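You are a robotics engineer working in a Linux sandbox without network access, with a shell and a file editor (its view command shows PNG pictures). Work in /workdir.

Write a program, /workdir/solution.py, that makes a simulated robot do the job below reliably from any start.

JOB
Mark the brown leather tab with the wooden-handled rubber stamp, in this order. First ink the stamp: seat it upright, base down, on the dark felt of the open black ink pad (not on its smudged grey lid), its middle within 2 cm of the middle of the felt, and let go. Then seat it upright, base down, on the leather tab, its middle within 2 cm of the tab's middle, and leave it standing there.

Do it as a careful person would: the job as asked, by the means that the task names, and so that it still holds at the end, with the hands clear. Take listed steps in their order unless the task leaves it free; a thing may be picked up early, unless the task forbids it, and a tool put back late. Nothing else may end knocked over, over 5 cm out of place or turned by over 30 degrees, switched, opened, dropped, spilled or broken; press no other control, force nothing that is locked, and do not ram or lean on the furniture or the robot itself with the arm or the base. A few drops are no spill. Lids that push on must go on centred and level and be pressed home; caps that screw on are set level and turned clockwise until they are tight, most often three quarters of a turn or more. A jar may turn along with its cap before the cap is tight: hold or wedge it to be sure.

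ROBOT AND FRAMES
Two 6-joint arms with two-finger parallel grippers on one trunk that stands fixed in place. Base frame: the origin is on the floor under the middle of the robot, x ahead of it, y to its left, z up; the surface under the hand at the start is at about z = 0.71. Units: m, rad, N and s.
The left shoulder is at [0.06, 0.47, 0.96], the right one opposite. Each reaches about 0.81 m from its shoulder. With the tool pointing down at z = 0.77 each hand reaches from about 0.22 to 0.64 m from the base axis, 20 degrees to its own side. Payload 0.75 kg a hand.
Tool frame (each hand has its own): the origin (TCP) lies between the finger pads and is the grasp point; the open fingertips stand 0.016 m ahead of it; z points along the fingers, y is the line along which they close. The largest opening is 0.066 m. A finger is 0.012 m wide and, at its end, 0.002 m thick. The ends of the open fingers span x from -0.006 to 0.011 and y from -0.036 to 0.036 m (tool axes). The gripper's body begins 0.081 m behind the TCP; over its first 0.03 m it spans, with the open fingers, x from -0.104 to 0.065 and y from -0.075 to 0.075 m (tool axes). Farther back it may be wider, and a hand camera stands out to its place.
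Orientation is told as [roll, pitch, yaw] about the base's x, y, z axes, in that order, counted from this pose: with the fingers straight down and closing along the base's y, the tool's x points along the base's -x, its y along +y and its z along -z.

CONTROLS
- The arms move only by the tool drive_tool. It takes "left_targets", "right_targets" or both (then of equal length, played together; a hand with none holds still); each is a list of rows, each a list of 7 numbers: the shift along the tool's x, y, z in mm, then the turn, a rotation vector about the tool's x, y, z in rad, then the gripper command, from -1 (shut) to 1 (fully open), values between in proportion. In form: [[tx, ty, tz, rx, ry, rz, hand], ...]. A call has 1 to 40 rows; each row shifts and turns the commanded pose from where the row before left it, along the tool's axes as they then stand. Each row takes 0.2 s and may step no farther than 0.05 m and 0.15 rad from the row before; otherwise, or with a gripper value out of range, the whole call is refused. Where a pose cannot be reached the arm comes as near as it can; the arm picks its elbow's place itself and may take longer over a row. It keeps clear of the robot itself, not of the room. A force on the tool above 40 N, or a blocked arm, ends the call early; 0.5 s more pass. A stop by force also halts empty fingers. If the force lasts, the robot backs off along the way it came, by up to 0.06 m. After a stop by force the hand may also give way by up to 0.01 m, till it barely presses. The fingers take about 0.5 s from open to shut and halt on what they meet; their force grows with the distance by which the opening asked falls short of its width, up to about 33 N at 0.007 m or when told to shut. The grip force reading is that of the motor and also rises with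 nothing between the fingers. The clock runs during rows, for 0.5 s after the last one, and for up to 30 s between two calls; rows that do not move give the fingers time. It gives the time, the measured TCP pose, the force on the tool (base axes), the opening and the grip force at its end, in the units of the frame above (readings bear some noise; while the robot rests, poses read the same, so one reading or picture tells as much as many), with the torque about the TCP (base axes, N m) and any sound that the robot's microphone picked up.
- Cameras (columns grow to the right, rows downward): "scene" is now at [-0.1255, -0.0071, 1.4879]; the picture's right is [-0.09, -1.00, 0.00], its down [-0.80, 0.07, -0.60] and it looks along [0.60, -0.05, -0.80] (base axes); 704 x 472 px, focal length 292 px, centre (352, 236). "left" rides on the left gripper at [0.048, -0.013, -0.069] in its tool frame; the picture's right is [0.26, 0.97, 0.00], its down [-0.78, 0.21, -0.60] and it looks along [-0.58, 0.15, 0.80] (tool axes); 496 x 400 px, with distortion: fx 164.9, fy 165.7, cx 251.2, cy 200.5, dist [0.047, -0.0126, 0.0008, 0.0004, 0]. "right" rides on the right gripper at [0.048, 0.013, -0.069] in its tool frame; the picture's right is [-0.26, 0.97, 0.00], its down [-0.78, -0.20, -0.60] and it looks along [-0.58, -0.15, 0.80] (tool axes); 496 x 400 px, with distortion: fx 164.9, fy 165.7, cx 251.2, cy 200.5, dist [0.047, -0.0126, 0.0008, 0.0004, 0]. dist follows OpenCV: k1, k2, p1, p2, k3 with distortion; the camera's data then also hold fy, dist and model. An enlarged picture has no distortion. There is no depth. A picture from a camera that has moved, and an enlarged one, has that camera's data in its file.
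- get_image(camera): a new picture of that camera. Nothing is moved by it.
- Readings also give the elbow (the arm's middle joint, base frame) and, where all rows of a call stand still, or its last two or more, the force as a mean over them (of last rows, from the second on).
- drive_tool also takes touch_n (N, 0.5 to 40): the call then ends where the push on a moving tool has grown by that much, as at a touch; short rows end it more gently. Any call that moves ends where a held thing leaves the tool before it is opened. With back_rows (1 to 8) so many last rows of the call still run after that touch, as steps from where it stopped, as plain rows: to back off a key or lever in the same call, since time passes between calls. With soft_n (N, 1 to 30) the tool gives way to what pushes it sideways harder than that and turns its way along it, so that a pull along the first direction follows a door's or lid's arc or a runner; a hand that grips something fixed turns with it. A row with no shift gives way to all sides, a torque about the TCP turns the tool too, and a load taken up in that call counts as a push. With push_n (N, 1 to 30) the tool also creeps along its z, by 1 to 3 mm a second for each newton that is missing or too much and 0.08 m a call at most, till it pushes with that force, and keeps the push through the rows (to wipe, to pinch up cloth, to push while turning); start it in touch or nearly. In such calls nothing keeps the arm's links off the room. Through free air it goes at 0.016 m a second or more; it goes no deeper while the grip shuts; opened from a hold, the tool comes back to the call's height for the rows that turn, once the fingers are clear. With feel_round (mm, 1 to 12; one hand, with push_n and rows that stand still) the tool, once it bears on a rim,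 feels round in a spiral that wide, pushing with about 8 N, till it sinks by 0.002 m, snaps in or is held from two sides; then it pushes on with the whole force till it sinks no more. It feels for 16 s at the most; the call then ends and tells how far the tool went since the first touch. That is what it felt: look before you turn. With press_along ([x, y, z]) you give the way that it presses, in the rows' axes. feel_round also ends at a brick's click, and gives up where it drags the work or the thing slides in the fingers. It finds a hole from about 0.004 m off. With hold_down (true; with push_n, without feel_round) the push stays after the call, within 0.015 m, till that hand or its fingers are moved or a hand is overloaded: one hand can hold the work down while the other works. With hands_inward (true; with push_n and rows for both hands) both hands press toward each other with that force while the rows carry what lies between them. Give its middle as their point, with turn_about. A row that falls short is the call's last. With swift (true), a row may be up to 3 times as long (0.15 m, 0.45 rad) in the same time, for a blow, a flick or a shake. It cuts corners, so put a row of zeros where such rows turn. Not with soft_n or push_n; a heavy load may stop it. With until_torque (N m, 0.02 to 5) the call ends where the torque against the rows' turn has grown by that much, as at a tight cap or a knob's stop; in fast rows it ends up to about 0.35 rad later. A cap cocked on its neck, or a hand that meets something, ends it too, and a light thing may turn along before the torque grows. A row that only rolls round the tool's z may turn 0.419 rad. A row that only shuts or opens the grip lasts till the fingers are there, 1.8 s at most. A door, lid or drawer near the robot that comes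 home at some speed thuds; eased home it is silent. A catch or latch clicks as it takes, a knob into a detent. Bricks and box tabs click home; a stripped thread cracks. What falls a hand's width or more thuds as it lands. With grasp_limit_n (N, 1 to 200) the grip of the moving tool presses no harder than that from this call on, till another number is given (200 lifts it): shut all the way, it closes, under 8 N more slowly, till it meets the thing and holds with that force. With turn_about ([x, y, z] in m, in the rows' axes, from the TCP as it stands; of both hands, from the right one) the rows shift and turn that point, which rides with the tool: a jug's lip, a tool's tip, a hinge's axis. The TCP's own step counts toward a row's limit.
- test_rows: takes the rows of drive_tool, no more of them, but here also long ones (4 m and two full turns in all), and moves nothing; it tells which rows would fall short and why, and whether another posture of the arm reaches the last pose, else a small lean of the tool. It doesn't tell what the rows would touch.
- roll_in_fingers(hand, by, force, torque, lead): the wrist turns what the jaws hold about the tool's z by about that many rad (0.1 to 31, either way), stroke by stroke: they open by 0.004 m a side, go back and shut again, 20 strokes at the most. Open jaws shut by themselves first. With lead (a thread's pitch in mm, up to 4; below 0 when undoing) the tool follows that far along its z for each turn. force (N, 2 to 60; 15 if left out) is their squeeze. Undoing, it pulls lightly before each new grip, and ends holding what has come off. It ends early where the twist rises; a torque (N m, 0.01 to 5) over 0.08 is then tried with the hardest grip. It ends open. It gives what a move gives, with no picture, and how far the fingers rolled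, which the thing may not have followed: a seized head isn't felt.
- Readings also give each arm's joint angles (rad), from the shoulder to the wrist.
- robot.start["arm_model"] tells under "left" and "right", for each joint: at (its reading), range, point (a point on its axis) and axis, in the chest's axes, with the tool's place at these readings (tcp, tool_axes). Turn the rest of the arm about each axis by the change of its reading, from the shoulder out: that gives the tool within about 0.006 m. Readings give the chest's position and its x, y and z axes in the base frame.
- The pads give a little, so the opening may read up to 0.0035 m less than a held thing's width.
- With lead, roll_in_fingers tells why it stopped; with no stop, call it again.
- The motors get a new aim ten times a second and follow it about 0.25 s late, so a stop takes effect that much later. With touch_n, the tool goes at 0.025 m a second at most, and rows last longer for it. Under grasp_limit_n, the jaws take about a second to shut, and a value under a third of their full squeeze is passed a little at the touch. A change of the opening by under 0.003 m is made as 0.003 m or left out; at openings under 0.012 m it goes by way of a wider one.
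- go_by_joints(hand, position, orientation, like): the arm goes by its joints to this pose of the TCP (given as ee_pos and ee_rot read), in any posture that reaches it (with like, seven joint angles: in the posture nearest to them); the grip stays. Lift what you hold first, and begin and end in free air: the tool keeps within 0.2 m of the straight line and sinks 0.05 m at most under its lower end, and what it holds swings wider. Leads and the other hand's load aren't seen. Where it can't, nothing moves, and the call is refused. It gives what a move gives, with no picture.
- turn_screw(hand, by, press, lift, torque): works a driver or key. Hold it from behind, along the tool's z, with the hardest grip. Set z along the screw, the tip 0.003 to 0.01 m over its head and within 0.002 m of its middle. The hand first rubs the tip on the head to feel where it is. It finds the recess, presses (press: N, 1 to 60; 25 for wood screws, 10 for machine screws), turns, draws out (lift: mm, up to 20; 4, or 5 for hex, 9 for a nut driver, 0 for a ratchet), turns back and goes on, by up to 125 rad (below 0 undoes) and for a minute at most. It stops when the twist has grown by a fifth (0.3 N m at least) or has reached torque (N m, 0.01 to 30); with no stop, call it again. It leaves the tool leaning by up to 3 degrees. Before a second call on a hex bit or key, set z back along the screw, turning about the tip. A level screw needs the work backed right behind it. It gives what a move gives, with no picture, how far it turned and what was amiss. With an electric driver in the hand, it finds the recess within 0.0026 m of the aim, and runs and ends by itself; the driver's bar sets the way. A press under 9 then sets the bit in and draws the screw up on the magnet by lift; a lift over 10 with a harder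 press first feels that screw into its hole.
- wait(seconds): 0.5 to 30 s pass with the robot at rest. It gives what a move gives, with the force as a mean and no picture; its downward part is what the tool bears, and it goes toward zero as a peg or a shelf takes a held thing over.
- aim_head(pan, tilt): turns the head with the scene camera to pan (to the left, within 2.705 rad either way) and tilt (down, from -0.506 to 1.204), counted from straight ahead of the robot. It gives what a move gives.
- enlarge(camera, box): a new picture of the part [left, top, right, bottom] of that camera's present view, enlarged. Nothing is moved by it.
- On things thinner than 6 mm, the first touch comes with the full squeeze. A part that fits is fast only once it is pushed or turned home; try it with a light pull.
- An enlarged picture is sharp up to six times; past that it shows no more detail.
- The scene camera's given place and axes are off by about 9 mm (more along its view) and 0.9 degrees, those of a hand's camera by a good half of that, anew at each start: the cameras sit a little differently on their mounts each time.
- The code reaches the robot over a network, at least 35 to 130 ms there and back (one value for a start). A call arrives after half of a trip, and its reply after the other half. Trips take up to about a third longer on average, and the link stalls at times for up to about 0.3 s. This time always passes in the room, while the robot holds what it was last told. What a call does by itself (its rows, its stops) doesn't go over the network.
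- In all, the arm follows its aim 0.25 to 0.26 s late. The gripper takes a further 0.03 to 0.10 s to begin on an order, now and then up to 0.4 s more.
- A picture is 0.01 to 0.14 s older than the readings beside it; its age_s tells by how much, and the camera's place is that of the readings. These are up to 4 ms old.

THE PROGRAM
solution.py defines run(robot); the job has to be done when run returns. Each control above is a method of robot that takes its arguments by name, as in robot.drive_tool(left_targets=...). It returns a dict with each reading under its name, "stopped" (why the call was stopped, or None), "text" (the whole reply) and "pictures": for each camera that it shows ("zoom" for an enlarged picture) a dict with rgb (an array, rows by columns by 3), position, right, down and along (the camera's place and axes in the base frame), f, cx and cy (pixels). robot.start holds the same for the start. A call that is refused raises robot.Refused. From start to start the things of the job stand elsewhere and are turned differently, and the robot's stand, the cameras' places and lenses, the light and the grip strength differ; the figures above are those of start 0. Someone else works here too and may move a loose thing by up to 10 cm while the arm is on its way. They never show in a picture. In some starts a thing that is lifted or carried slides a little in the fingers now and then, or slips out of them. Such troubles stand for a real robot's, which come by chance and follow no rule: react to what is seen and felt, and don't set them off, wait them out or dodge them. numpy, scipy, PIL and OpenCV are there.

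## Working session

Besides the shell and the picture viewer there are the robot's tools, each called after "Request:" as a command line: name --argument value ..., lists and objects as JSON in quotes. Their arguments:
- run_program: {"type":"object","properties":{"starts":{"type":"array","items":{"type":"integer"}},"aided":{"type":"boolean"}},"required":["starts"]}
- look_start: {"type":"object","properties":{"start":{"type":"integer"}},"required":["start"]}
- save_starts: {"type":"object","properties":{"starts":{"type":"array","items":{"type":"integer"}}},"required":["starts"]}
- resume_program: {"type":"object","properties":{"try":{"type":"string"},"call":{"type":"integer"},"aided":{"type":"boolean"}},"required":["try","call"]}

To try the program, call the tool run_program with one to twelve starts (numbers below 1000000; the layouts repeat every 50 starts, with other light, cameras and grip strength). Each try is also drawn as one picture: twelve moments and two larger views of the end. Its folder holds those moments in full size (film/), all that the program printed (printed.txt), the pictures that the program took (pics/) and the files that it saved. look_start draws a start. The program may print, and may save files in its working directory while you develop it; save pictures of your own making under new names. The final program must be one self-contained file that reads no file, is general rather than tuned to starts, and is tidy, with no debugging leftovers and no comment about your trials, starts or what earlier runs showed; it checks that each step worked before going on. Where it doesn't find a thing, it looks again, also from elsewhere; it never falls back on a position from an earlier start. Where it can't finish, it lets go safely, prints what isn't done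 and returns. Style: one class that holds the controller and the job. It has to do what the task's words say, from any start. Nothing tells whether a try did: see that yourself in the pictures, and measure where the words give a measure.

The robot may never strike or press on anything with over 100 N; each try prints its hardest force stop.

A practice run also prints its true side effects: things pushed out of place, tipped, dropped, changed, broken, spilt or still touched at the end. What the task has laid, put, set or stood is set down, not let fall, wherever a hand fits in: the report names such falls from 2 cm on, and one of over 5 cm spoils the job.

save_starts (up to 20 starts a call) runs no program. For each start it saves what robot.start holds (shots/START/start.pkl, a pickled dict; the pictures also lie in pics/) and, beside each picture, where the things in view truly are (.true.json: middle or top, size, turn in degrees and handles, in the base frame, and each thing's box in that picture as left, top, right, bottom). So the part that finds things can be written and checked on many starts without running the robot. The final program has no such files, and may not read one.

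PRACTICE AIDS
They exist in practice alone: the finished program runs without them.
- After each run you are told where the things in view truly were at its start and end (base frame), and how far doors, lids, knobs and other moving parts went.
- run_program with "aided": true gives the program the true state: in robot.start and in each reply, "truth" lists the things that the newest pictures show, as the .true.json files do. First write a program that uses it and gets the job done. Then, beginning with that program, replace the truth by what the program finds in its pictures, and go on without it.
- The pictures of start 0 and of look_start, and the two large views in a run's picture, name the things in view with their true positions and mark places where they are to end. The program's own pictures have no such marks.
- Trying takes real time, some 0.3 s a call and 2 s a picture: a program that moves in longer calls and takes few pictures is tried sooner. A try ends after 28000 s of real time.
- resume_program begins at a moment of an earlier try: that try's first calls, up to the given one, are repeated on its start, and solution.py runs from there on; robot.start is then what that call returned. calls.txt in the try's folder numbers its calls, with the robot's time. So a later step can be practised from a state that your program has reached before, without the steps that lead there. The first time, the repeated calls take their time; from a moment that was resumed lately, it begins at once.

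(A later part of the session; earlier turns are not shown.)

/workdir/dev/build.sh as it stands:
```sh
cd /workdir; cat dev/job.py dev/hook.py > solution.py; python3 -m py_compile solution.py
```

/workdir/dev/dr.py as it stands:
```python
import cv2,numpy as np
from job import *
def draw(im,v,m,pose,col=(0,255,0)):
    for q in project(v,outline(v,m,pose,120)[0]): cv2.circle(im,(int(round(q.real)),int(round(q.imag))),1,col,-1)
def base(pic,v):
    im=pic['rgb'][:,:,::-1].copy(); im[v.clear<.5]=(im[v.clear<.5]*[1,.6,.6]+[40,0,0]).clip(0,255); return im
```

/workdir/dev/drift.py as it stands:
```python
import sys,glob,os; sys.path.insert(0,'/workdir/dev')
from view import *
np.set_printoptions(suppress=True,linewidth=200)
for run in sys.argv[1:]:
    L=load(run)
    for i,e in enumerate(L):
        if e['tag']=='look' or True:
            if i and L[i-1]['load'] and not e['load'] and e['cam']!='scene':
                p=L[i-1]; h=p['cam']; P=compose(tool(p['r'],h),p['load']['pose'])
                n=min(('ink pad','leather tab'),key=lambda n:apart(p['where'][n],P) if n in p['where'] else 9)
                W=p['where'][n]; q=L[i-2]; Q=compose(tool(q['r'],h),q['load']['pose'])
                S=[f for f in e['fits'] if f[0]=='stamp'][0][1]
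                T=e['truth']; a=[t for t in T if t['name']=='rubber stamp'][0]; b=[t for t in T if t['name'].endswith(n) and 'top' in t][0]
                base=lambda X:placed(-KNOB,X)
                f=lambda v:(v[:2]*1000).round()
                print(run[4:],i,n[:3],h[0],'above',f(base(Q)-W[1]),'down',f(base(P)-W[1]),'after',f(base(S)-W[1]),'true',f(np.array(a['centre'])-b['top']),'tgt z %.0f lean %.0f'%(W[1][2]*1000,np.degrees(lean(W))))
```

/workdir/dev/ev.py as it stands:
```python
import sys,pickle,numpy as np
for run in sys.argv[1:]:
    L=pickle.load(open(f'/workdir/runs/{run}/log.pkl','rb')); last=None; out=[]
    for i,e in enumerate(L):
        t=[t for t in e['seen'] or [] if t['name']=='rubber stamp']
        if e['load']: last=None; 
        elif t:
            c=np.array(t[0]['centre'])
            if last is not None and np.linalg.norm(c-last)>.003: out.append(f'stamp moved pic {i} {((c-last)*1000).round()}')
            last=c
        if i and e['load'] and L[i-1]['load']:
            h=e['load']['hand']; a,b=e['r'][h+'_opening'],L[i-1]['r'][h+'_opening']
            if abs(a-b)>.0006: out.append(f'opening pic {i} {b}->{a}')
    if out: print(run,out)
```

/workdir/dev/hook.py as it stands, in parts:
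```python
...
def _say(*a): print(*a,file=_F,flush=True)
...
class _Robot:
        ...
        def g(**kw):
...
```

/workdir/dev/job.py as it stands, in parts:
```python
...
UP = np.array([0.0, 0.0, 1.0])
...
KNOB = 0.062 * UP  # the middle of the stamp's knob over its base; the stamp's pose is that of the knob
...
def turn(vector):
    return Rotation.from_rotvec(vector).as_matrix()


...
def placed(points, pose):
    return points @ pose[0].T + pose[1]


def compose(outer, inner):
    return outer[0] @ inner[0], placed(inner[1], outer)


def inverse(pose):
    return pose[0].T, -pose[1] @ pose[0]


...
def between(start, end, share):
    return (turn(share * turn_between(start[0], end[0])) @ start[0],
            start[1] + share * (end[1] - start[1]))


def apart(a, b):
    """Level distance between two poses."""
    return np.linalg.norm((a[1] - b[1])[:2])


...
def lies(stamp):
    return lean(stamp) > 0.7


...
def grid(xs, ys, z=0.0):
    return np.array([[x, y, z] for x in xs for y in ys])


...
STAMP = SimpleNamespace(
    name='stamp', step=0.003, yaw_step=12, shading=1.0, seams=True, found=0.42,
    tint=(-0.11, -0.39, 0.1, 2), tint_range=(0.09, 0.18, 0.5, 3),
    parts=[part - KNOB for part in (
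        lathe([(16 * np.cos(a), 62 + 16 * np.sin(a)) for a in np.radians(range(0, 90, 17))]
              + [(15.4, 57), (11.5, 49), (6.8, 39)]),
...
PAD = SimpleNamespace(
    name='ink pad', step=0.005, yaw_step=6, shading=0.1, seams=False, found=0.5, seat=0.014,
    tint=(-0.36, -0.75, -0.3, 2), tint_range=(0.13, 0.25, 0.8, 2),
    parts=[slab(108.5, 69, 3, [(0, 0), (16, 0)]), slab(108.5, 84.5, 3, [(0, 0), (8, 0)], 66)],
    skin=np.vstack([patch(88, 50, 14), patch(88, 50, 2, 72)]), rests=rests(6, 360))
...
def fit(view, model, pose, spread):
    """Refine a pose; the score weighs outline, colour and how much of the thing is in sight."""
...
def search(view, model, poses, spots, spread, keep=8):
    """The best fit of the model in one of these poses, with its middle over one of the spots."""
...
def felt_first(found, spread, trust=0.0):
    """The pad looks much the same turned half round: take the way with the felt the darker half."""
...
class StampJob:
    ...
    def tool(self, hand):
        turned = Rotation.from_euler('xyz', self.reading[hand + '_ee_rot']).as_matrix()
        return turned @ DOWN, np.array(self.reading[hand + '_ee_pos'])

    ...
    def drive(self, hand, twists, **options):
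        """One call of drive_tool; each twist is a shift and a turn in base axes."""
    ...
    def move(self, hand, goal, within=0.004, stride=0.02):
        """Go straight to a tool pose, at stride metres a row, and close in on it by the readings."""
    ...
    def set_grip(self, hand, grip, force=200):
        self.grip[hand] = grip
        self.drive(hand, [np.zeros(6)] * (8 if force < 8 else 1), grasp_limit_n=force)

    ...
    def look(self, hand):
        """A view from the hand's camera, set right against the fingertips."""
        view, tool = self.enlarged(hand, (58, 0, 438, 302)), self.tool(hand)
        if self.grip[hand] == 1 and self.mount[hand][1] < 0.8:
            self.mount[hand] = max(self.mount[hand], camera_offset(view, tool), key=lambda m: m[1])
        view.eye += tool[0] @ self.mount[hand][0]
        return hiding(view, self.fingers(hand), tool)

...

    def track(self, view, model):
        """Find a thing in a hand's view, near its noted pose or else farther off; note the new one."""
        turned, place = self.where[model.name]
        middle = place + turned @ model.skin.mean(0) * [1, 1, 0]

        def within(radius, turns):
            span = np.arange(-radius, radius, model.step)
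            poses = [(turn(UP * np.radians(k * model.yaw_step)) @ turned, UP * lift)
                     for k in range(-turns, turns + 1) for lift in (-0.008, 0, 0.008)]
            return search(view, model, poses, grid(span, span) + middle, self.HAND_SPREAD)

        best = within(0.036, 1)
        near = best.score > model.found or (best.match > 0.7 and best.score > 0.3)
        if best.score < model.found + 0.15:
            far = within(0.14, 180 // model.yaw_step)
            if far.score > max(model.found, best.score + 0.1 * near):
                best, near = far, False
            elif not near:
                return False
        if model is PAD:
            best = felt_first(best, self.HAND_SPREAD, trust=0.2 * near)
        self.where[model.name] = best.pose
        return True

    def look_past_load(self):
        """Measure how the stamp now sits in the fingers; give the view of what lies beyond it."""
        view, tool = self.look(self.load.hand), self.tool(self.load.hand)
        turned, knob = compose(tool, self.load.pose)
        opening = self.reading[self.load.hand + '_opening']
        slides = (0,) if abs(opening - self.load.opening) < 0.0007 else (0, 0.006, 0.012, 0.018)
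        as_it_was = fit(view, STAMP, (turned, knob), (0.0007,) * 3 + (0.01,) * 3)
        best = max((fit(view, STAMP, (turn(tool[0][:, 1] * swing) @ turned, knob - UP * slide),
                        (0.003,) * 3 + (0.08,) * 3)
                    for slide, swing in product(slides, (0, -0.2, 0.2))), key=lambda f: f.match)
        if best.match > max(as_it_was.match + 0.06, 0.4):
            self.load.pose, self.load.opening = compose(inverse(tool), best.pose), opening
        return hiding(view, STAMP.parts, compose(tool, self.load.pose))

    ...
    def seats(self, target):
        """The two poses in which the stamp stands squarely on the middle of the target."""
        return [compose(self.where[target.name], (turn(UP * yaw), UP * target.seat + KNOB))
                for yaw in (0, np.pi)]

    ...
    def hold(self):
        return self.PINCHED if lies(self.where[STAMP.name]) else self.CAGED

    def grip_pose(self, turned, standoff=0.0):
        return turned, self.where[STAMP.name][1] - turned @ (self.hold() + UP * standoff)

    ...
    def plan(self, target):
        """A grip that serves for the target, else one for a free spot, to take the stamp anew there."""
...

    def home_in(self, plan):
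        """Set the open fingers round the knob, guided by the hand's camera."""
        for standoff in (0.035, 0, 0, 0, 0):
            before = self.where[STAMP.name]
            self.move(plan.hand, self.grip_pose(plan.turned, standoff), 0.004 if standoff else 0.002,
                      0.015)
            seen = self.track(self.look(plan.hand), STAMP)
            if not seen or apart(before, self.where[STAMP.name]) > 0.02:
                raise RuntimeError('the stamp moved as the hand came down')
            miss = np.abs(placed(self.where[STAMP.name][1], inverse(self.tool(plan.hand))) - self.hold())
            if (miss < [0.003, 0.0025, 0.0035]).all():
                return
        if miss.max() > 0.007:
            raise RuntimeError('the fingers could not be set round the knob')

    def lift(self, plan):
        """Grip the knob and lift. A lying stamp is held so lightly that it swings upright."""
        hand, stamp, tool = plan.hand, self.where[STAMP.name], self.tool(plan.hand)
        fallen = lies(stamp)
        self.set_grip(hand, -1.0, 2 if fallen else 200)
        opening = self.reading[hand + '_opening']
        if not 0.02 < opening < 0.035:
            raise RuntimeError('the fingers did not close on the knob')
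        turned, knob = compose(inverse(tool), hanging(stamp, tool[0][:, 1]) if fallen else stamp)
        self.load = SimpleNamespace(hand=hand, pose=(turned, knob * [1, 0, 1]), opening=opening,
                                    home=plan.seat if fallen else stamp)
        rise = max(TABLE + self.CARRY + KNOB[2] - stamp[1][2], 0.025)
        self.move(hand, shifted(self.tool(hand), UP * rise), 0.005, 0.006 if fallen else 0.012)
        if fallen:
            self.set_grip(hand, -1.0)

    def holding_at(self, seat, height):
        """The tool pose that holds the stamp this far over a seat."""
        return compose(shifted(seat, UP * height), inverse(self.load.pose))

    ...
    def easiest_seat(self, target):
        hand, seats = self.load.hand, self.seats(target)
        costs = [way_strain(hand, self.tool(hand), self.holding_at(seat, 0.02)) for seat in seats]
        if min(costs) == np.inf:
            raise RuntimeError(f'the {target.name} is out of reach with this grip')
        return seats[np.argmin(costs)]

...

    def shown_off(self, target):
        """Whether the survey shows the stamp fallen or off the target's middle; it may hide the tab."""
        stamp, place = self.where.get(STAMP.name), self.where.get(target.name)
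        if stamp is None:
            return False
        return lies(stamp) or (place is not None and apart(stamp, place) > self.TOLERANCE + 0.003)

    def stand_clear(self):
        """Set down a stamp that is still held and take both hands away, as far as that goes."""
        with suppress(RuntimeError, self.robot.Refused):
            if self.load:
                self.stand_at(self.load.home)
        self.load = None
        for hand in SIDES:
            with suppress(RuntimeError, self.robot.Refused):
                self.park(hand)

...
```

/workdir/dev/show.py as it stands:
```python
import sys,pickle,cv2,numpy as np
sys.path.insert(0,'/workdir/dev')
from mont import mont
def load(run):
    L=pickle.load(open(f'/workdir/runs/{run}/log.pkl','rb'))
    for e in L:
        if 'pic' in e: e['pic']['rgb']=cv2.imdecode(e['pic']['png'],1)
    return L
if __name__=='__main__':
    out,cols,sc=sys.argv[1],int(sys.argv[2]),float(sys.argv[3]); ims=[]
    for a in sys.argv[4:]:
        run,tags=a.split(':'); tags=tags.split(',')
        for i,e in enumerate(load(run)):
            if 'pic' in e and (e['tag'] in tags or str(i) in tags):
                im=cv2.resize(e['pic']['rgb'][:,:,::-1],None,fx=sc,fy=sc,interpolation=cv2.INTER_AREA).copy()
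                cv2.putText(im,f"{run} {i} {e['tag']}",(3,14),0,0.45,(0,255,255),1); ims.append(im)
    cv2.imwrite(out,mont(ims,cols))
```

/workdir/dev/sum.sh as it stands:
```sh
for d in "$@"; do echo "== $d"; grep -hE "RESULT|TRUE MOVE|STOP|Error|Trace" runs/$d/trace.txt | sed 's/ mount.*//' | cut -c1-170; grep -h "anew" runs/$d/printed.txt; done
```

Request:
run_program --starts '[16,26,29,28,20,14]' --aided true

```text
start 16: the program ran to its end; ended at 131 s after 90 calls; force stops 0; side effects: none; picture: runs/011_start16/film.png
truly, at the start (base frame, m): rubber stamp middle [0.381, 0.28, 0.749], turned -90.0 degrees; ink pad top [0.519, -0.026, 0.724], turned -147.0 degrees; middle of the leather tab top [0.398, -0.231, 0.713], turned 2.0 degrees; leather tab middle [0.398, -0.231, 0.712], turned -88.0 degrees; ink pad middle [0.539, -0.056, 0.718], turned -147.0 degrees; snap tray middle [0.732, 0.173, 0.734], turned -90.0 degrees; zip bag middle [0.696, -0.041, 0.711], its own corners [[0.658, -0.079, 0.711], [0.716, -0.091, 0.711], [0.734, -0.008, 0.711], [0.675, 0.004, 0.711]], 100% lying open
truly, at the end (base frame, m): rubber stamp middle [0.401, -0.232, 0.752], turned -88.0 degrees; ink pad top [0.519, -0.026, 0.724], turned -147.0 degrees; middle of the leather tab top [0.398, -0.231, 0.713], turned 2.0 degrees; leather tab middle [0.398, -0.231, 0.712], turned -88.0 degrees; zip bag middle [0.676, 0.473, 0.741], its own corners [[0.732, 0.483, 0.737], [0.682, 0.532, 0.746], [0.62, 0.464, 0.746], [0.674, 0.418, 0.746]], 100% lying open; zip bag middle [0.702, 0.476, 0.742], its own corners [[0.692, 0.414, 0.743], [0.755, 0.442, 0.744], [0.713, 0.535, 0.741], [0.651, 0.503, 0.751]], 100% lying open; zip bag middle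 [0.714, 0.41, 0.741], its own corners [[0.663, 0.457, 0.749], [0.657, 0.372, 0.732], [0.761, 0.363, 0.747], [0.768, 0.447, 0.739]], 100% lying open; zip bag middle [0.715, 0.525, 0.742], its own corners [[0.74, 0.464, 0.739], [0.78, 0.532, 0.74], [0.692, 0.583, 0.751], [0.655, 0.514, 0.751]], 100% lying open; zip bag middle [0.707, 0.554, 0.738], its own corners [[0.709, 0.492, 0.736], [0.765, 0.534, 0.738], [0.708, 0.61, 0.725], [0.653, 0.566, 0.724]], 97% lying open
The stamp stands on the ink pad.
The stamp stands on the leather tab.

start 26: the program ran to its end; ended at 118 s after 78 calls; force stops 0; side effects: none; picture: runs/011_start26/film.png
truly, at the start (base frame, m): rubber stamp middle [0.233, 0.224, 0.749], turned -90.0 degrees; ink pad top [0.361, 0.032, 0.724], turned 109.0 degrees; middle of the leather tab top [0.28, -0.223, 0.713], turned -66.0 degrees; leather tab middle [0.28, -0.223, 0.712], turned -156.0 degrees; snap fastener middle [0.528, -0.151, 0.712], turned -56.0 degrees; snap fastener middle [0.539, -0.168, 0.712], turned -53.0 degrees; snap fastener middle [0.549, -0.151, 0.712], turned -85.0 degrees; zip bag middle [0.546, -0.091, 0.711], its own corners [[0.508, -0.129, 0.711], [0.566, -0.141, 0.711], [0.584, -0.058, 0.711], [0.525, -0.046, 0.711]], 100% lying open; snap fastener middle [0.561, -0.17, 0.712], turned -86.0 degrees; ink pad middle [0.327, 0.02, 0.718], turned 109.0 degrees; snap fastener middle [0.588, -0.099, 0.712], turned -44.0 degrees; snap fastener middle [0.593, -0.117, 0.712], turned -64.0 degrees; snap fastener middle [0.598, -0.084, 0.712], turned -17.0 degrees; snap fastener middle [0.591, -0.066, 0.712], turned -18.0 degrees; snap tray middle [0.582, 0.123, 0.734], turned -90.0 degrees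; shirt button middle [0.659, -0.058, 0.711], turned -24.0 degrees
truly, at the end (base frame, m): rubber stamp middle [0.286, -0.219, 0.752], turned 25.0 degrees; ink pad top [0.361, 0.032, 0.724], turned 109.0 degrees; middle of the leather tab top [0.28, -0.223, 0.713], turned -66.0 degrees; zip bag middle [0.526, 0.423, 0.741], its own corners [[0.582, 0.434, 0.737], [0.532, 0.482, 0.746], [0.47, 0.414, 0.746], [0.524, 0.369, 0.746]], 100% lying open; zip bag middle [0.552, 0.426, 0.742], its own corners [[0.542, 0.364, 0.743], [0.605, 0.392, 0.744], [0.563, 0.486, 0.741], [0.501, 0.453, 0.751]], 100% lying open; zip bag middle [0.564, 0.36, 0.741], its own corners [[0.513, 0.407, 0.749], [0.507, 0.322, 0.732], [0.611, 0.313, 0.747], [0.618, 0.398, 0.739]], 100% lying open; zip bag middle [0.565, 0.475, 0.742], its own corners [[0.59, 0.414, 0.739], [0.63, 0.482, 0.74], [0.542, 0.533, 0.751], [0.505, 0.464, 0.751]], 100% lying open; zip bag middle [0.557, 0.504, 0.738], its own corners [[0.559, 0.442, 0.736], [0.615, 0.484, 0.738], [0.558, 0.56, 0.725], [0.503, 0.516, 0.724]], 97% lying open; zip bag middle [0.6, 0.445, 0.74], its own corners [[0.603, 0.378, 0.738], [0.665, 0.43, 0.74], [0.599, 0.509, 0.747], [0.539, 0.455, 0.741]], 100% lying open; zip bag middle [0.587, 0.324, 0.742], its own corners [[0.593, 0.386, 0.738], [0.532, 0.354, 0.746], [0.578, 0.264, 0.739], [0.64, 0.299, 0.745]], 100% lying open; leather tab middle [0.28, -0.223, 0.712], turned -156.0 degrees; bag wad middle [0.604, 0.386, 0.726], turned -93.0 degrees; bag wad middle [0.604, 0.464, 0.726], turned -87.0 degrees; zip bag middle [0.621, 0.501, 0.743], its own corners [[0.582, 0.542, 0.748], [0.569, 0.483, 0.743], [0.657, 0.462, 0.743], [0.67, 0.521, 0.738]], 100% lying open; zip bag middle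 [0.65, 0.439, 0.741], its own corners [[0.65, 0.502, 0.737], [0.591, 0.463, 0.744], [0.647, 0.38, 0.737], [0.706, 0.42, 0.748]], 100% lying open; zip bag middle [0.648, 0.367, 0.74], its own corners [[0.584, 0.391, 0.744], [0.598, 0.322, 0.743], [0.707, 0.343, 0.737], [0.692, 0.41, 0.752]], 100% lying open
The stamp stands on the ink pad.
The stamp stands on the leather tab.

start 29: the program ran to its end; ended at 284 s after 160 calls; force stops 0; side effects: none; picture: runs/011_start29/film.png
truly, at the start (base frame, m): rubber stamp middle [0.236, 0.205, 0.749], turned -90.0 degrees; ink pad top [0.246, -0.076, 0.724], turned -65.0 degrees; middle of the leather tab top [0.405, -0.062, 0.713], turned -98.0 degrees; leather tab middle [0.405, -0.062, 0.712], turned 172.0 degrees; snap fastener middle [0.528, -0.101, 0.712], turned -56.0 degrees; ink pad middle [0.279, -0.061, 0.718], turned -65.0 degrees; snap fastener middle [0.539, -0.118, 0.712], turned -53.0 degrees; snap fastener middle [0.549, -0.101, 0.712], turned -85.0 degrees; snap fastener middle [0.561, -0.12, 0.712], turned -86.0 degrees; zip bag middle [0.546, -0.041, 0.711], its own corners [[0.508, -0.079, 0.711], [0.566, -0.091, 0.711], [0.584, -0.008, 0.711], [0.525, 0.004, 0.711]], 100% lying open; snap tray middle [0.582, 0.173, 0.734], turned -90.0 degrees; snap fastener middle [0.593, -0.067, 0.712], turned -64.0 degrees; snap fastener middle [0.588, -0.049, 0.712], turned -44.0 degrees; zip bag middle [0.587, 0.374, 0.742], its own corners [[0.593, 0.436, 0.738], [0.532, 0.404, 0.746], [0.578, 0.314, 0.739], [0.64, 0.349, 0.745]], 100% lying open; zip bag middle [0.564, 0.41, 0.741], its own corners [[0.513, 0.457, 0.749], [0.507, 0.372, 0.732], [0.611, 0.363, 0.747],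 [0.618, 0.448, 0.739]], 100% lying open; snap fastener middle [0.598, -0.034, 0.712], turned -17.0 degrees
truly, at the end (base frame, m): rubber stamp middle [0.407, -0.058, 0.752], turned 172.0 degrees; ink pad top [0.246, -0.076, 0.724], turned -65.0 degrees; middle of the leather tab top [0.405, -0.062, 0.713], turned -98.0 degrees; zip bag middle [0.526, 0.473, 0.741], its own corners [[0.582, 0.484, 0.737], [0.532, 0.532, 0.746], [0.47, 0.464, 0.746], [0.524, 0.419, 0.746]], 100% lying open; zip bag middle [0.552, 0.476, 0.742], its own corners [[0.542, 0.414, 0.743], [0.605, 0.442, 0.744], [0.563, 0.536, 0.741], [0.501, 0.503, 0.751]], 100% lying open; zip bag middle [0.564, 0.41, 0.741], its own corners [[0.513, 0.457, 0.749], [0.507, 0.372, 0.732], [0.611, 0.363, 0.747], [0.618, 0.448, 0.739]], 100% lying open; zip bag middle [0.587, 0.374, 0.742], its own corners [[0.593, 0.436, 0.738], [0.532, 0.404, 0.746], [0.578, 0.314, 0.739], [0.64, 0.349, 0.745]], 100% lying open; zip bag middle [0.565, 0.525, 0.742], its own corners [[0.59, 0.464, 0.739], [0.63, 0.532, 0.74], [0.542, 0.583, 0.751], [0.505, 0.514, 0.751]], 100% lying open; zip bag middle [0.557, 0.554, 0.738], its own corners [[0.559, 0.492, 0.736], [0.615, 0.534, 0.738], [0.558, 0.61, 0.725], [0.503, 0.566, 0.724]], 97% lying open; zip bag middle [0.6, 0.495, 0.74], its own corners [[0.603, 0.428, 0.738], [0.665, 0.48, 0.74], [0.599, 0.559, 0.747], [0.539, 0.505, 0.741]], 100% lying open; bag wad middle [0.604, 0.436, 0.726], turned -93.0 degrees; bag wad middle [0.604, 0.514, 0.726], turned -87.0 degrees; zip bag middle [0.648, 0.417, 0.74], its own corners [[0.584, 0.441, 0.744], [0.598, 0.372, 0.743], [0.707, 0.393, 0.737], [0.692, 0.46, 0.752]], 100% lying open; zip bag middle [0.645, 0.375, 0.741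], its own corners [[0.689, 0.413, 0.734], [0.62, 0.428, 0.739], [0.601, 0.34, 0.749], [0.671, 0.327, 0.753]], 100% lying open; zip bag middle [0.622, 0.551, 0.743], its own corners [[0.582, 0.592, 0.748], [0.569, 0.533, 0.743], [0.657, 0.512, 0.743], [0.67, 0.571, 0.738]], 100% lying open; zip bag middle [0.65, 0.489, 0.741], its own corners [[0.65, 0.552, 0.737], [0.591, 0.513, 0.744], [0.647, 0.43, 0.737], [0.706, 0.47, 0.748]], 100% lying open
Beginning the step anew: the stamp moved as the hand came down.
The stamp stands on the ink pad.
Beginning the step anew: the stamp moved as the hand came down.
The stamp stands on the leather tab.

start 28: the program ran to its end; ended at 118 s after 84 calls; force stops 0; side effects: none; picture: runs/011_start28/film.png
truly, at the start (base frame, m): rubber stamp middle [0.299, 0.205, 0.749], turned -90.0 degrees; ink pad top [0.485, 0.078, 0.724], turned 74.0 degrees; middle of the leather tab top [0.395, -0.175, 0.713], turned -75.0 degrees; leather tab middle [0.395, -0.175, 0.712], turned -165.0 degrees; zip bag middle [0.614, 0.36, 0.741], its own corners [[0.563, 0.407, 0.749], [0.557, 0.322, 0.732], [0.661, 0.313, 0.747], [0.668, 0.397, 0.739]], 100% lying open; zip bag middle [0.576, 0.423, 0.741], its own corners [[0.632, 0.433, 0.737], [0.582, 0.482, 0.746], [0.52, 0.414, 0.746], [0.574, 0.369, 0.746]], 100% lying open; zip bag middle [0.637, 0.324, 0.742], its own corners [[0.643, 0.386, 0.738], [0.582, 0.354, 0.746], [0.628, 0.264, 0.739], [0.69, 0.299, 0.745]], 100% lying open; ink pad middle [0.45, 0.088, 0.718], turned 74.0 degrees; zip bag middle [0.602, 0.426, 0.742], its own corners [[0.592, 0.364, 0.743], [0.655, 0.392, 0.744], [0.613, 0.485, 0.741], [0.551, 0.453, 0.751]], 100% lying open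; snap fastener middle [0.578, -0.151, 0.712], turned -56.0 degrees; snap fastener middle [0.599, -0.151, 0.712], turned -85.0 degrees; bag wad middle [0.654, 0.386, 0.726], turned -93.0 degrees; snap tray middle [0.632, 0.123, 0.734], turned -90.0 degrees; zip bag middle [0.596, -0.091, 0.711], its own corners [[0.558, -0.129, 0.711], [0.616, -0.141, 0.711], [0.634, -0.058, 0.711], [0.575, -0.046, 0.711]], 100% lying open; zip bag middle [0.694, 0.325, 0.741], its own corners [[0.739, 0.363, 0.734], [0.67, 0.378, 0.739], [0.651, 0.29, 0.749], [0.721, 0.277, 0.753]], 100% lying open; zip bag middle [0.615, 0.475, 0.742], its own corners [[0.64, 0.414, 0.739], [0.68, 0.482, 0.74], [0.592, 0.533, 0.751], [0.555, 0.464, 0.751]], 100% lying open
truly, at the end (base frame, m): rubber stamp middle [0.397, -0.168, 0.752], turned -164.0 degrees; ink pad top [0.485, 0.078, 0.724], turned 74.0 degrees; middle of the leather tab top [0.395, -0.175, 0.713], turned -75.0 degrees; zip bag middle [0.576, 0.423, 0.741], its own corners [[0.632, 0.433, 0.737], [0.582, 0.482, 0.746], [0.52, 0.414, 0.746], [0.574, 0.369, 0.746]], 100% lying open; zip bag middle [0.602, 0.426, 0.742], its own corners [[0.592, 0.364, 0.743], [0.655, 0.392, 0.744], [0.613, 0.485, 0.741], [0.551, 0.453, 0.751]], 100% lying open; zip bag middle [0.614, 0.36, 0.741], its own corners [[0.563, 0.407, 0.749], [0.557, 0.322, 0.732], [0.661, 0.313, 0.747], [0.668, 0.397, 0.739]], 100% lying open; zip bag middle [0.615, 0.475, 0.742], its own corners [[0.64, 0.414, 0.739], [0.68, 0.482, 0.74], [0.592, 0.533, 0.751], [0.555, 0.464, 0.751]], 100% lying open; zip bag middle [0.607, 0.504, 0.738], its own corners [[0.609, 0.442, 0.736], [0.665, 0.484, 0.738], [0.608, 0.56, 0.725], [0.553, 0.516, 0.724]], 97% lying open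; leather tab middle [0.395, -0.175, 0.712], turned -165.0 degrees; zip bag middle [0.65, 0.445, 0.74], its own corners [[0.653, 0.378, 0.738], [0.715, 0.43, 0.74], [0.649, 0.509, 0.747], [0.589, 0.455, 0.741]], 100% lying open; zip bag middle [0.637, 0.324, 0.742], its own corners [[0.643, 0.386, 0.738], [0.582, 0.354, 0.746], [0.628, 0.264, 0.739], [0.69, 0.299, 0.745]], 100% lying open; bag wad middle [0.654, 0.386, 0.726], turned -93.0 degrees; bag wad middle [0.654, 0.464, 0.726], turned -87.0 degrees; zip bag middle [0.671, 0.501, 0.743], its own corners [[0.632, 0.542, 0.748], [0.619, 0.483, 0.743], [0.707, 0.462, 0.743], [0.72, 0.521, 0.738]], 100% lying open; zip bag middle [0.7, 0.439, 0.741], its own corners [[0.7, 0.502, 0.737], [0.641, 0.463, 0.744], [0.697, 0.38, 0.737], [0.756, 0.42, 0.748]], 100% lying open; plastic basin middle [0.685, 0.424, 0.728], turned -90.0 degrees
The stamp stands on the ink pad.
The stamp stands on the leather tab.

start 20: the program ran to its end; ended at 121 s after 83 calls; force stops 0; side effects: none; picture: runs/011_start20/film.png
truly, at the start (base frame, m): rubber stamp middle [0.246, 0.176, 0.749], turned -90.0 degrees; ink pad top [0.376, 0.01, 0.724], turned -75.0 degrees; middle of the leather tab top [0.286, -0.16, 0.713], turned 174.0 degrees; leather tab middle [0.286, -0.16, 0.712], turned 84.0 degrees; snap fastener middle [0.528, -0.151, 0.712], turned -56.0 degrees; ink pad middle [0.411, 0.019, 0.718], turned -75.0 degrees; snap fastener middle [0.539, -0.168, 0.712], turned -53.0 degrees; snap fastener middle [0.549, -0.151, 0.712], turned -85.0 degrees; zip bag middle [0.546, -0.091, 0.711], its own corners [[0.508, -0.129, 0.711], [0.566, -0.141, 0.711], [0.584, -0.058, 0.711], [0.525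, -0.046, 0.711]], 100% lying open; snap fastener middle [0.561, -0.17, 0.712], turned -86.0 degrees; snap fastener middle [0.588, -0.099, 0.712], turned -44.0 degrees; snap tray middle [0.582, 0.123, 0.734], turned -90.0 degrees; snap fastener middle [0.593, -0.117, 0.712], turned -64.0 degrees; snap fastener middle [0.591, -0.066, 0.712], turned -18.0 degrees; snap fastener middle [0.598, -0.084, 0.712], turned -17.0 degrees; zip bag middle [0.587, 0.324, 0.742], its own corners [[0.593, 0.386, 0.738], [0.532, 0.354, 0.746], [0.578, 0.264, 0.739], [0.64, 0.299, 0.745]], 100% lying open
truly, at the end (base frame, m): rubber stamp middle [0.286, -0.162, 0.752], turned -96.0 degrees; ink pad top [0.376, 0.01, 0.724], turned -75.0 degrees; middle of the leather tab top [0.286, -0.16, 0.713], turned 174.0 degrees; zip bag middle [0.526, 0.423, 0.741], its own corners [[0.582, 0.434, 0.737], [0.532, 0.482, 0.746], [0.47, 0.414, 0.746], [0.524, 0.369, 0.746]], 100% lying open; zip bag middle [0.552, 0.426, 0.742], its own corners [[0.542, 0.364, 0.743], [0.605, 0.392, 0.744], [0.563, 0.486, 0.741], [0.501, 0.453, 0.751]], 100% lying open; zip bag middle [0.564, 0.36, 0.741], its own corners [[0.513, 0.407, 0.749], [0.507, 0.322, 0.732], [0.611, 0.313, 0.747], [0.618, 0.398, 0.739]], 100% lying open; zip bag middle [0.565, 0.475, 0.742], its own corners [[0.59, 0.414, 0.739], [0.63, 0.482, 0.74], [0.542, 0.533, 0.751], [0.505, 0.464, 0.751]], 100% lying open; zip bag middle [0.557, 0.504, 0.738], its own corners [[0.559, 0.442, 0.736], [0.615, 0.484, 0.738], [0.558, 0.56, 0.725], [0.503, 0.516, 0.724]], 97% lying open; zip bag middle [0.6, 0.445, 0.74], its own corners [[0.603, 0.378, 0.738], [0.665, 0.43, 0.74], [0.599, 0.509, 0.747], [0.539, 0.455, 0.741]], 100% lying open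; zip bag middle [0.587, 0.324, 0.742], its own corners [[0.593, 0.386, 0.738], [0.532, 0.354, 0.746], [0.578, 0.264, 0.739], [0.64, 0.299, 0.745]], 100% lying open; bag wad middle [0.604, 0.464, 0.726], turned -87.0 degrees; bag wad middle [0.604, 0.386, 0.726], turned -93.0 degrees; zip bag middle [0.621, 0.501, 0.743], its own corners [[0.582, 0.542, 0.748], [0.569, 0.483, 0.743], [0.657, 0.462, 0.743], [0.67, 0.521, 0.738]], 100% lying open; leather tab middle [0.286, -0.16, 0.712], turned 84.0 degrees; zip bag middle [0.65, 0.439, 0.741], its own corners [[0.65, 0.502, 0.737], [0.591, 0.463, 0.744], [0.647, 0.38, 0.737], [0.706, 0.42, 0.748]], 100% lying open; zip bag middle [0.648, 0.367, 0.74], its own corners [[0.584, 0.391, 0.744], [0.598, 0.322, 0.743], [0.707, 0.343, 0.737], [0.692, 0.41, 0.752]], 100% lying open
The stamp stands on the ink pad.
The stamp stands on the leather tab.

start 14: the program ran to its end; ended at 125 s after 83 calls; force stops 0; side effects: none; picture: runs/011_start14/film.png
truly, at the start (base frame, m): rubber stamp middle [0.4, 0.136, 0.749], turned -90.0 degrees; ink pad top [0.24, -0.01, 0.724], turned -99.0 degrees; middle of the leather tab top [0.406, -0.18, 0.713], turned -17.0 degrees; leather tab middle [0.406, -0.18, 0.712], turned -107.0 degrees; snap fastener middle [0.528, -0.151, 0.712], turned -56.0 degrees; snap fastener middle [0.539, -0.168, 0.712], turned -53.0 degrees; snap fastener middle [0.549, -0.151, 0.712], turned -85.0 degrees; snap fastener middle [0.561, -0.17, 0.712], turned -86.0 degrees; snap tray middle [0.582, 0.123, 0.734], turned -90.0 degrees; zip bag middle [0.546, -0.091, 0.711], its own corners [[0.508, -0.129, 0.711], [0.566, -0.141, 0.711], [0.584, -0.058, 0.711], [0.525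, -0.046, 0.711]], 100% lying open; ink pad middle [0.276, -0.016, 0.718], turned -99.0 degrees; shirt button middle [0.619, -0.137, 0.711], turned -6.0 degrees; zip bag middle [0.587, 0.324, 0.742], its own corners [[0.593, 0.386, 0.738], [0.532, 0.354, 0.746], [0.578, 0.264, 0.739], [0.64, 0.299, 0.745]], 100% lying open; shirt button middle [0.651, -0.109, 0.711], turned -90.0 degrees; zip bag middle [0.564, 0.36, 0.741], its own corners [[0.513, 0.407, 0.749], [0.507, 0.322, 0.732], [0.611, 0.313, 0.747], [0.618, 0.398, 0.739]], 100% lying open; shank button middle [0.712, -0.139, 0.714], turned -45.0 degrees
truly, at the end (base frame, m): rubber stamp middle [0.407, -0.181, 0.752], turned -106.0 degrees; ink pad top [0.24, -0.01, 0.724], turned -99.0 degrees; middle of the leather tab top [0.406, -0.18, 0.713], turned -16.0 degrees; zip bag middle [0.526, 0.423, 0.741], its own corners [[0.582, 0.434, 0.737], [0.532, 0.482, 0.746], [0.47, 0.414, 0.746], [0.524, 0.369, 0.746]], 100% lying open; zip bag middle [0.552, 0.426, 0.742], its own corners [[0.542, 0.364, 0.743], [0.605, 0.392, 0.744], [0.563, 0.486, 0.741], [0.501, 0.453, 0.751]], 100% lying open; zip bag middle [0.564, 0.36, 0.741], its own corners [[0.513, 0.407, 0.749], [0.507, 0.322, 0.732], [0.611, 0.313, 0.747], [0.618, 0.398, 0.739]], 100% lying open; zip bag middle [0.565, 0.475, 0.742], its own corners [[0.59, 0.414, 0.739], [0.63, 0.482, 0.74], [0.542, 0.533, 0.751], [0.505, 0.464, 0.751]], 100% lying open; zip bag middle [0.557, 0.504, 0.738], its own corners [[0.559, 0.442, 0.736], [0.615, 0.484, 0.738], [0.558, 0.56, 0.725], [0.503, 0.516, 0.724]], 97% lying open; zip bag middle [0.6, 0.445, 0.74], its own corners [[0.603, 0.378, 0.738], [0.665, 0.43, 0.74], [0.599, 0.509, 0.747], [0.539, 0.455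, 0.741]], 100% lying open; zip bag middle [0.587, 0.324, 0.742], its own corners [[0.593, 0.386, 0.738], [0.532, 0.354, 0.746], [0.578, 0.264, 0.739], [0.64, 0.299, 0.745]], 100% lying open; bag wad middle [0.604, 0.464, 0.726], turned -87.0 degrees; bag wad middle [0.604, 0.386, 0.726], turned -93.0 degrees; zip bag middle [0.621, 0.501, 0.743], its own corners [[0.582, 0.542, 0.748], [0.569, 0.483, 0.743], [0.657, 0.462, 0.743], [0.67, 0.521, 0.738]], 100% lying open; leather tab middle [0.406, -0.18, 0.712], turned -106.0 degrees; zip bag middle [0.65, 0.439, 0.741], its own corners [[0.65, 0.502, 0.737], [0.591, 0.463, 0.744], [0.647, 0.38, 0.737], [0.706, 0.42, 0.748]], 100% lying open; zip bag middle [0.648, 0.367, 0.74], its own corners [[0.584, 0.391, 0.744], [0.598, 0.322, 0.743], [0.707, 0.343, 0.737], [0.692, 0.41, 0.752]], 100% lying open
The stamp stands on the ink pad.
The stamp stands on the leather tab.
```

```bash
cd /workdir; R=$(cd runs; ls -d 011_*); sh dev/sum.sh $R | cut -c1-230 | grep -v "^==" | awk '!s[$0]++' | head -30; python3 dev/ev.py $R; echo; grep -E "^plan|stamp (9|93) " runs/011_start29/trace.txt | cut -c1-95
```

```text
RESULT ink pad True TRUE off [  5. -11.] yaw 0 tilt 0 seen [13] t 66.6
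RESULT leather tab True TRUE off [ 1. -1.] yaw 0 tilt 0 seen [['ink pad', 'stamp']] t 124.3
RESULT ink pad True TRUE off [6. 0.] yaw 0 tilt 0 seen [1] t 70.9
RESULT leather tab True TRUE off [ 3. -1.] yaw 0 tilt 0 seen [['ink pad', 'stamp']] t 130.6
RESULT ink pad True TRUE off [-1. -1.] yaw -1 tilt 0 seen [2] t 67.9
RESULT leather tab True TRUE off [ 0. -2.] yaw 0 tilt 0 seen [['ink pad', 'stamp']] t 120.6
RESULT ink pad True TRUE off [ 4. -4.] yaw 0 tilt 0 seen [4] t 65.4
RESULT leather tab True TRUE off [6. 4.] yaw 1 tilt 0 seen [['ink pad', 'stamp']] t 117.4
RESULT ink pad True TRUE off [ 0. -1.] yaw 0 tilt 0 seen [9] t 60.7
RESULT leather tab True TRUE off [2. 7.] yaw 1 tilt 0 seen [['ink pad', 'stamp']] t 117.6
RESULT ink pad True TRUE off [-1.  3.] yaw 1 tilt 0 seen [4] t 161.3
RESULT leather tab True TRUE off [2. 4.] yaw 0 tilt 0 seen [['ink pad', 'stamp']] t 283.0
Beginning the step anew: the stamp moved as the hand came down.

plan ('left', -150, 32) 14.7 direct True 0.0s t 6.2
    pic 2 stamp 9 0.64 v1.0 [245. 234. 780.] err [ 9. 29.  9.] yaw -2 lean 4/0 0.1s
plan ('left', -150, 32) 12.0 direct True 0.0s t 31.5
    pic 3 stamp 9 0.66 v1.0 [245. 236. 780.] err [ 9. 31.  9.] yaw -2 lean 4/0 0.1s
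plan ('left', -150, 32) 11.8 direct True 0.0s t 33.0
    pic 4 stamp 9 0.63 v1.0 [233. 215. 770.] err [-3. 10. -1.] yaw -2 lean 4/0 0.1s
plan ('left', -150, 32) 16.1 direct True 0.0s t 45.1
    pic 7 stamp 9 0.66 v1.0 [233. 216. 770.] err [-3. 11. -1.] yaw -2 lean 4/0 0.1s
plan ('left', -150, 32) 14.3 direct False 0.1s t 68.1
    pic 8 stamp 9 0.65 v1.0 [233. 213. 770.] err [-3.  8. -1.] yaw -2 lean 4/0 0.1s
    pic 9 stamp 9 0.64 v1.0 [233. 211. 770.] err [-3.  6. -1.] yaw -2 lean 3/0 0.2s
plan ('left', -105, 16) 6.2 direct True 0.2s t 98.3
    pic 14 stamp 9 0.60 v1.0 [397.  46. 767.] err [-0.  7. -4.] yaw 0 lean 3/0 0.1s
plan ('left', -105, 16) 3.4 direct True 0.2s t 117.9
    pic 15 stamp 9 0.65 v1.0 [396.  43. 766.] err [-1.  4. -5.] yaw -1 lean 3/0 0.1s
    pic 16 stamp 9 0.67 v1.0 [395.  41. 766.] err [-2.  2. -5.] yaw -1 lean 3/0 0.3s
    pic 21 stamp 9 0.63 v1.0 [247. -64. 780.] err [ 2.  9. -5.] yaw -0 lean 1/0 0.1s
plan ('right', 135, 16) 7.1 direct True 0.1s t 161.3
    pic 24 stamp 9 0.71 v1.0 [244. -67. 783.] err [-1.  6. -2.] yaw -1 lean 1/0 0.1s
plan ('left', -135, 24) 7.2 direct True 0.1s t 183.2
    pic 25 stamp 9 0.64 v1.0 [247. -61. 779.] err [ 2. 12. -6.] yaw -0 lean 2/0 0.1s
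plan ('left', -135, 24) 5.7 direct True 0.1s t 198.9
    pic 26 stamp 9 0.63 v1.0 [245. -65. 778.] err [-0.  8. -7.] yaw 0 lean 2/0 0.2s
    pic 27 stamp 9 0.15 v1.0 [244. -67. 779.] err [-1.  6. -6.] yaw -1 lean 3/0 0.2s
    pic 27 stamp 93 0.20 v0.3 [161. -53. 772.] err [-84.  20. -13.] yaw 78 lean 2/0 4.5s
plan ('right', 135, 16) 7.1 direct True 0.1s t 218.1
    pic 30 stamp 9 0.73 v1.0 [244. -67. 783.] err [-1.  6. -2.] yaw -1 lean 1/0 0.1s
plan ('right', 135, 16) 8.6 direct True 0.1s t 240.0
    pic 31 stamp 9 0.75 v1.0 [245. -68. 781.] err [-0.  5. -4.] yaw -2 lean 2/0 0.1s
    pic 32 stamp 9 0.74 v1.0 [245. -69. 780.] err [-0.  4. -5.] yaw -2 lean 1/0 0.2s
    pic 37 stamp 9 0.65 v1.0 [406. -60. 773.] err [-1. -2. -1.] yaw -1 lean 3/0 0.1s
```

```bash
cd /workdir; OMP_NUM_THREADS=1 python3 dev/drift.py $(cd runs; ls -d 011_*); OMP_NUM_THREADS=1 python3 dev/view.py 4 0.7 011_start29:3-4,26-27; grep -B9 -m1 "RESULT ink" runs/011_start14/trace.txt | head -0;  grep -E "held|move (set_down|bring)" runs/011_start14/trace.txt | head -9 | cut -c1-140
```

```text
start14 9 ink l above [-1.  1.] down [ 2. -4.] after [-1. -8.] true [  5. -11.] tgt z 723 lean 2
start14 21 lea r above [ 0. -2.] down [-1.  0.] after [ 3. -2.] true [ 1. -1.] tgt z 706 lean 1
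start16 10 ink l above [-0. -3.] down [ 3. -0.] after [ 3. -2.] true [6. 0.] tgt z 713 lean 1
start16 20 lea r above [3. 1.] down [3. 3.] after [ 3. -1.] true [ 3. -1.] tgt z 711 lean 2
start20 10 ink l above [ 3. -1.] down [ 1. -1.] after [0. 0.] true [-1. -1.] tgt z 711 lean 1
start20 20 lea r above [-1. -4.] down [-1.  1.] after [ 1. -5.] true [ 0. -2.] tgt z 707 lean 3
start26 11 ink l above [ 3. -2.] down [ 2. -4.] after [ 5. -5.] true [ 4. -4.] tgt z 711 lean 1
start26 21 lea r above [-3.  1.] down [3. 3.] after [6. 5.] true [6. 4.] tgt z 712 lean 3
start28 10 ink l above [-1.  9.] down [ 3. -3.] after [-1. -1.] true [ 0. -1.] tgt z 712 lean 3
start28 21 lea r above [-0. -5.] down [3. 5.] after [1. 6.] true [2. 7.] tgt z 708 lean 4
start29 21 ink l above [-0. -0.] down [-2. -2.] after [1. 3.] true [-1.  3.] tgt z 703 lean 1
start29 37 lea r above [-1.  2.] down [3. 4.] after [-4.  8.] true [2. 4.] tgt z 705 lean 2
    pic 5 held 0.64 v0.8 [  2.6  -0.8 -11.9] open 0.0241 33.4 foot 0.744 0.739 err [ 3. -0.  5.] yaw 8 lean 3/1 Fz -8.5
  move bring_over l 4 calls, off [ 1.1 -0.8 -0.9] call 23
    pic 6 held 0.65 v0.7 [  2.6  -0.8 -11.9] open 0.0241 33.1 foot 0.743 0.736 err [ 1. -2.  6.] yaw 8 lean 0/4 Fz -7.2
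  move bring_over l 3 calls, off [-1.2  0.8 -1.4] call 27
    pic 7 held 0.71 v0.8 [  2.6  -0.8 -11.9] open 0.0241 32.9 foot 0.752 0.745 err [ 0. -2.  7.] yaw 8 lean 2/2 Fz 3.3
  move set_down l 1 calls, off [-0.7 -0.9  1.4] call 29
    pic 8 held 0.69 v0.7 [  2.6  -0.8 -11.9] open 0.0241 33.4 foot 0.730 0.724 err [ 1. -2.  7.] yaw 8 lean 2/1 Fz 8.9
  move set_down l 2 calls, off [ 2.2 -1.6  1.9] call 36
    pic 17 held 0.76 v0.6 [  0.8   0.  -11.4] open 0.0248 32.6 foot 0.743 0.748 err [-2.  2. -4.] yaw -0 lean 3/1 Fz -9.9
```

View /workdir/dev/m1.png

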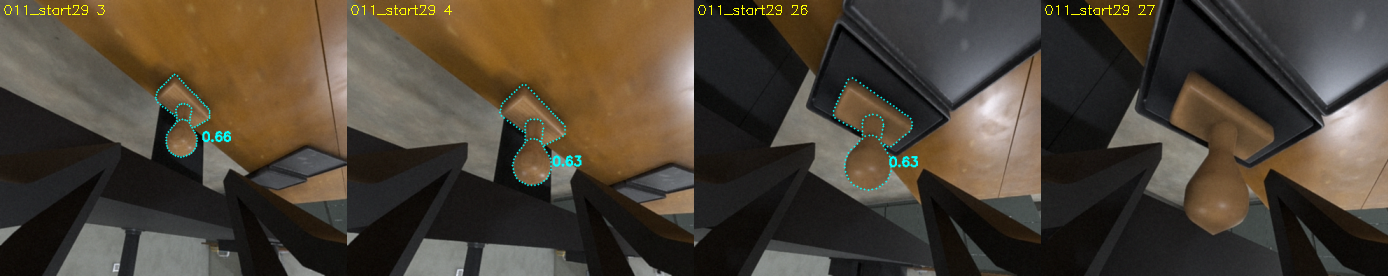

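```bash
cd /workdir; python3 - <<'E'
s=open('dev/job.py').read()
def rep(a,b,n=1):
    global s
    assert s.count(a)==n,(a,s.count(a))
    s=s.replace(a,b)
def block(start,end,new):
    global s
    i=s.index(start); j=s.index(end,i)
    s=s[:i]+new+s[j:]
block("    def track(","    def look_past_load(",'''    def track(self, view, model):
        """Find a thing in a hand's view, near its noted pose or else farther off; note the new one."""
        noted = self.where[model.name]
        middle = placed(model.skin.mean(0), noted) * [1, 1, 0] + UP * noted[1][2]

        def within(radius, turns):
            span = np.arange(-radius, radius, model.step)
            poses = [(turn(UP * np.radians(k * model.yaw_step)) @ noted[0], UP * lift)
                     for k in range(-turns, turns + 1) for lift in (-0.008, 0, 0.008)]
            return search(view, model, poses, grid(span, span) + middle, self.HAND_SPREAD)

        best = within(0.036, 1)
        near = best.score > model.found or (best.match > 0.7 and best.score > 0.3)
        if not near:
            # Glare can spoil the colours; in the very place, the outline alone will do.
            best = fit(view, model, noted, self.HAND_SPREAD)
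            near = best.match > 0.58 and best.visible > 0.4 and apart(best.pose, noted) < 0.012
        if not near or best.score < model.found + 0.15:
            far = within(0.14, 180 // model.yaw_step)
            if far.score > max(model.found, near * (best.score + 0.1)):
                best, near = far, False
            elif not near:
                return False
        if model is PAD:
            best = felt_first(best, self.HAND_SPREAD, trust=0.2 * near)
        self.where[model.name] = best.pose
        return True

''')
block("    def home_in(","    def lift(",'''    def home_in(self, plan):
        """Set the open fingers round the knob in stages, guided by the hand's camera."""
        hand, standoffs = plan.hand, [0.048, 0.022, 0]
        for _ in range(7):
            before = self.where[STAMP.name]
            self.move(hand, self.grip_pose(plan.turned, standoffs[0]),
                      0.004 if standoffs[0] else 0.002, 0.015)
            seen = self.track(self.look(hand), STAMP)
            jump = apart(before, self.where[STAMP.name])
            if not seen or jump > 0.015 + standoffs[0] / 2:
                raise RuntimeError('the stamp moved as the hand came down')
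            miss = np.abs(placed(self.where[STAMP.name][1], inverse(self.tool(hand))) - self.hold())
            if (miss < [0.003, 0.0025, 0.0035]).all():
                return
            if jump < 0.008 and len(standoffs) > 1:
                standoffs.pop(0)
        if miss.max() > 0.007:
            raise RuntimeError('the fingers could not be set round the knob')

''')
block("    def shown_off(","    def stand_clear(",'''    def shown_off(self, target):
        """Whether the survey shows the stamp fallen or off the target's middle; it may hide the tab."""
        stamp = self.where.get(STAMP.name)
        if stamp is None or lies(stamp) or target.name not in self.where:
            return stamp is not None and lies(stamp)
        # Depth is the camera's weak measure, so the two are compared along its line of sight.
        sight = stamp[1] - self.overview[0].eye
        offset = stamp[1] - self.seats(target)[0][1]
        return np.linalg.norm(offset - sight * offset[2] / sight[2]) > self.TOLERANCE + 0.002

''')
open('dev/job.py','w').write(s)
E
cat > dev/veto.py <<'E'
import sys; sys.path.insert(0,'/workdir/dev')
from view import *
o=[]
for run in sys.argv[1:]:
    L=load(run)
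    for i,e in enumerate(L[:-1]):
        if i>3 and e['cam']=='scene' and L[i+1]['cam']=='scene' and i+2<len(L):
            F=e['fits']+L[i+1]['fits']; g=lambda n:max([f for f in F if f[0]==n],key=lambda f:f[2])[1]
            T=L[i+1]['truth']; a=[t for t in T if t['name']=='rubber stamp'][0]; b=[t for t in T if t['name']=='ink pad' and 'top' in t][0]
            tr=(np.array(a['centre'])-b['top'])[:2]
            if np.linalg.norm(tr)>.03: continue
            S=g('stamp'); P=L[i+2]['where']['ink pad']; 
            if lies(S): continue
            if apart(P,g('ink pad'))<.05: P=g('ink pad')
            sight=S[1]-np.array(e['pic']['position']); off=S[1]-placed(UP*.014+KNOB,P)
            o.append('%.0f>%.0f'%(np.linalg.norm(off[:2]-tr)*1000,np.linalg.norm((off-sight*off[2]/sight[2])[:2]-tr)*1000))
print(' '.join(o))
E
OMP_NUM_THREADS=1 python3 dev/veto.py $(cd runs; ls -d 010_* 011_*)
cat > dev/exp2.py <<'E'

# practice only: knock the program's beliefs out of place, and drop the stamp on the way
class _Job2(_Job):
    def __init__(s,r):
        super().__init__(r); s.rng=np.random.default_rng(int(abs(r.start['left_ee_pos'][1])*1e5)); s.todo=set(_TODO)
    def jog(s,m):
        a=s.rng.uniform(0,6.28); d=s.rng.uniform(.05,.1); R,p=s.where[m.name]; y=s.rng.uniform(-.6,.6)
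        s.where[m.name]=turn(UP*y)@R,p+[d*np.cos(a),d*np.sin(a),0]; _say('JOG',m.name,round(d,3),round(np.degrees(a)),round(np.degrees(y)))
    def hover(s,t):
        if 'stamp' in s.todo and t is PAD: s.todo.remove('stamp'); s.jog(STAMP)
        if t.name in s.todo: s.todo.remove(t.name); s.jog(t)
        return super().hover(t)
    def bring_over(s,t):
        k='drop '+t.name
        if k in s.todo:
            s.todo.remove(k); h=s.load.hand; s.look_past_load()
            goal=s.holding_at(s.easiest_seat(t),s.CARRY-t.seat); mid=between(s.tool(h),goal,s.rng.uniform(.15,.7))
            s.move(h,mid); P=compose(s.tool(h),s.load.pose); ax=P[0][:,0]*s.rng.choice([-1,1])
            s.move(h,(turn(ax*.75)@s.tool(h)[0],s.tool(h)[1]-UP*.01),.01)
            _say('DROP at',P[1].round(3)); s.grip[h]=1.; l,s.load=s.load,None; s.drive(h,[np.zeros(6)]*4); s.set_grip(h,-1.); s.load=l
        return super().bring_over(t)
def run(robot):
    global _J
    np.set_printoptions(suppress=True,linewidth=200)
    r=_Robot(robot); _T['truth']=robot.start.get('truth') or []
    _J=_Job2(r)
    try: _J.run()
    except Exception: _say(traceback.format_exc()); raise
    finally: pickle.dump(_LOG,open('log.pkl','wb'))
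E
(cat dev/job.py dev/hook.py dev/exp2.py; echo "_TODO=['stamp','ink pad','leather tab']") > solution.py; python3 -m py_compile solution.py
```

```text
8>3 1>4 2>4 1>4 3>2 2>3 1>3 2>3 1>2 5>3 1>2 3>3 10>2 1>1 1>1
```

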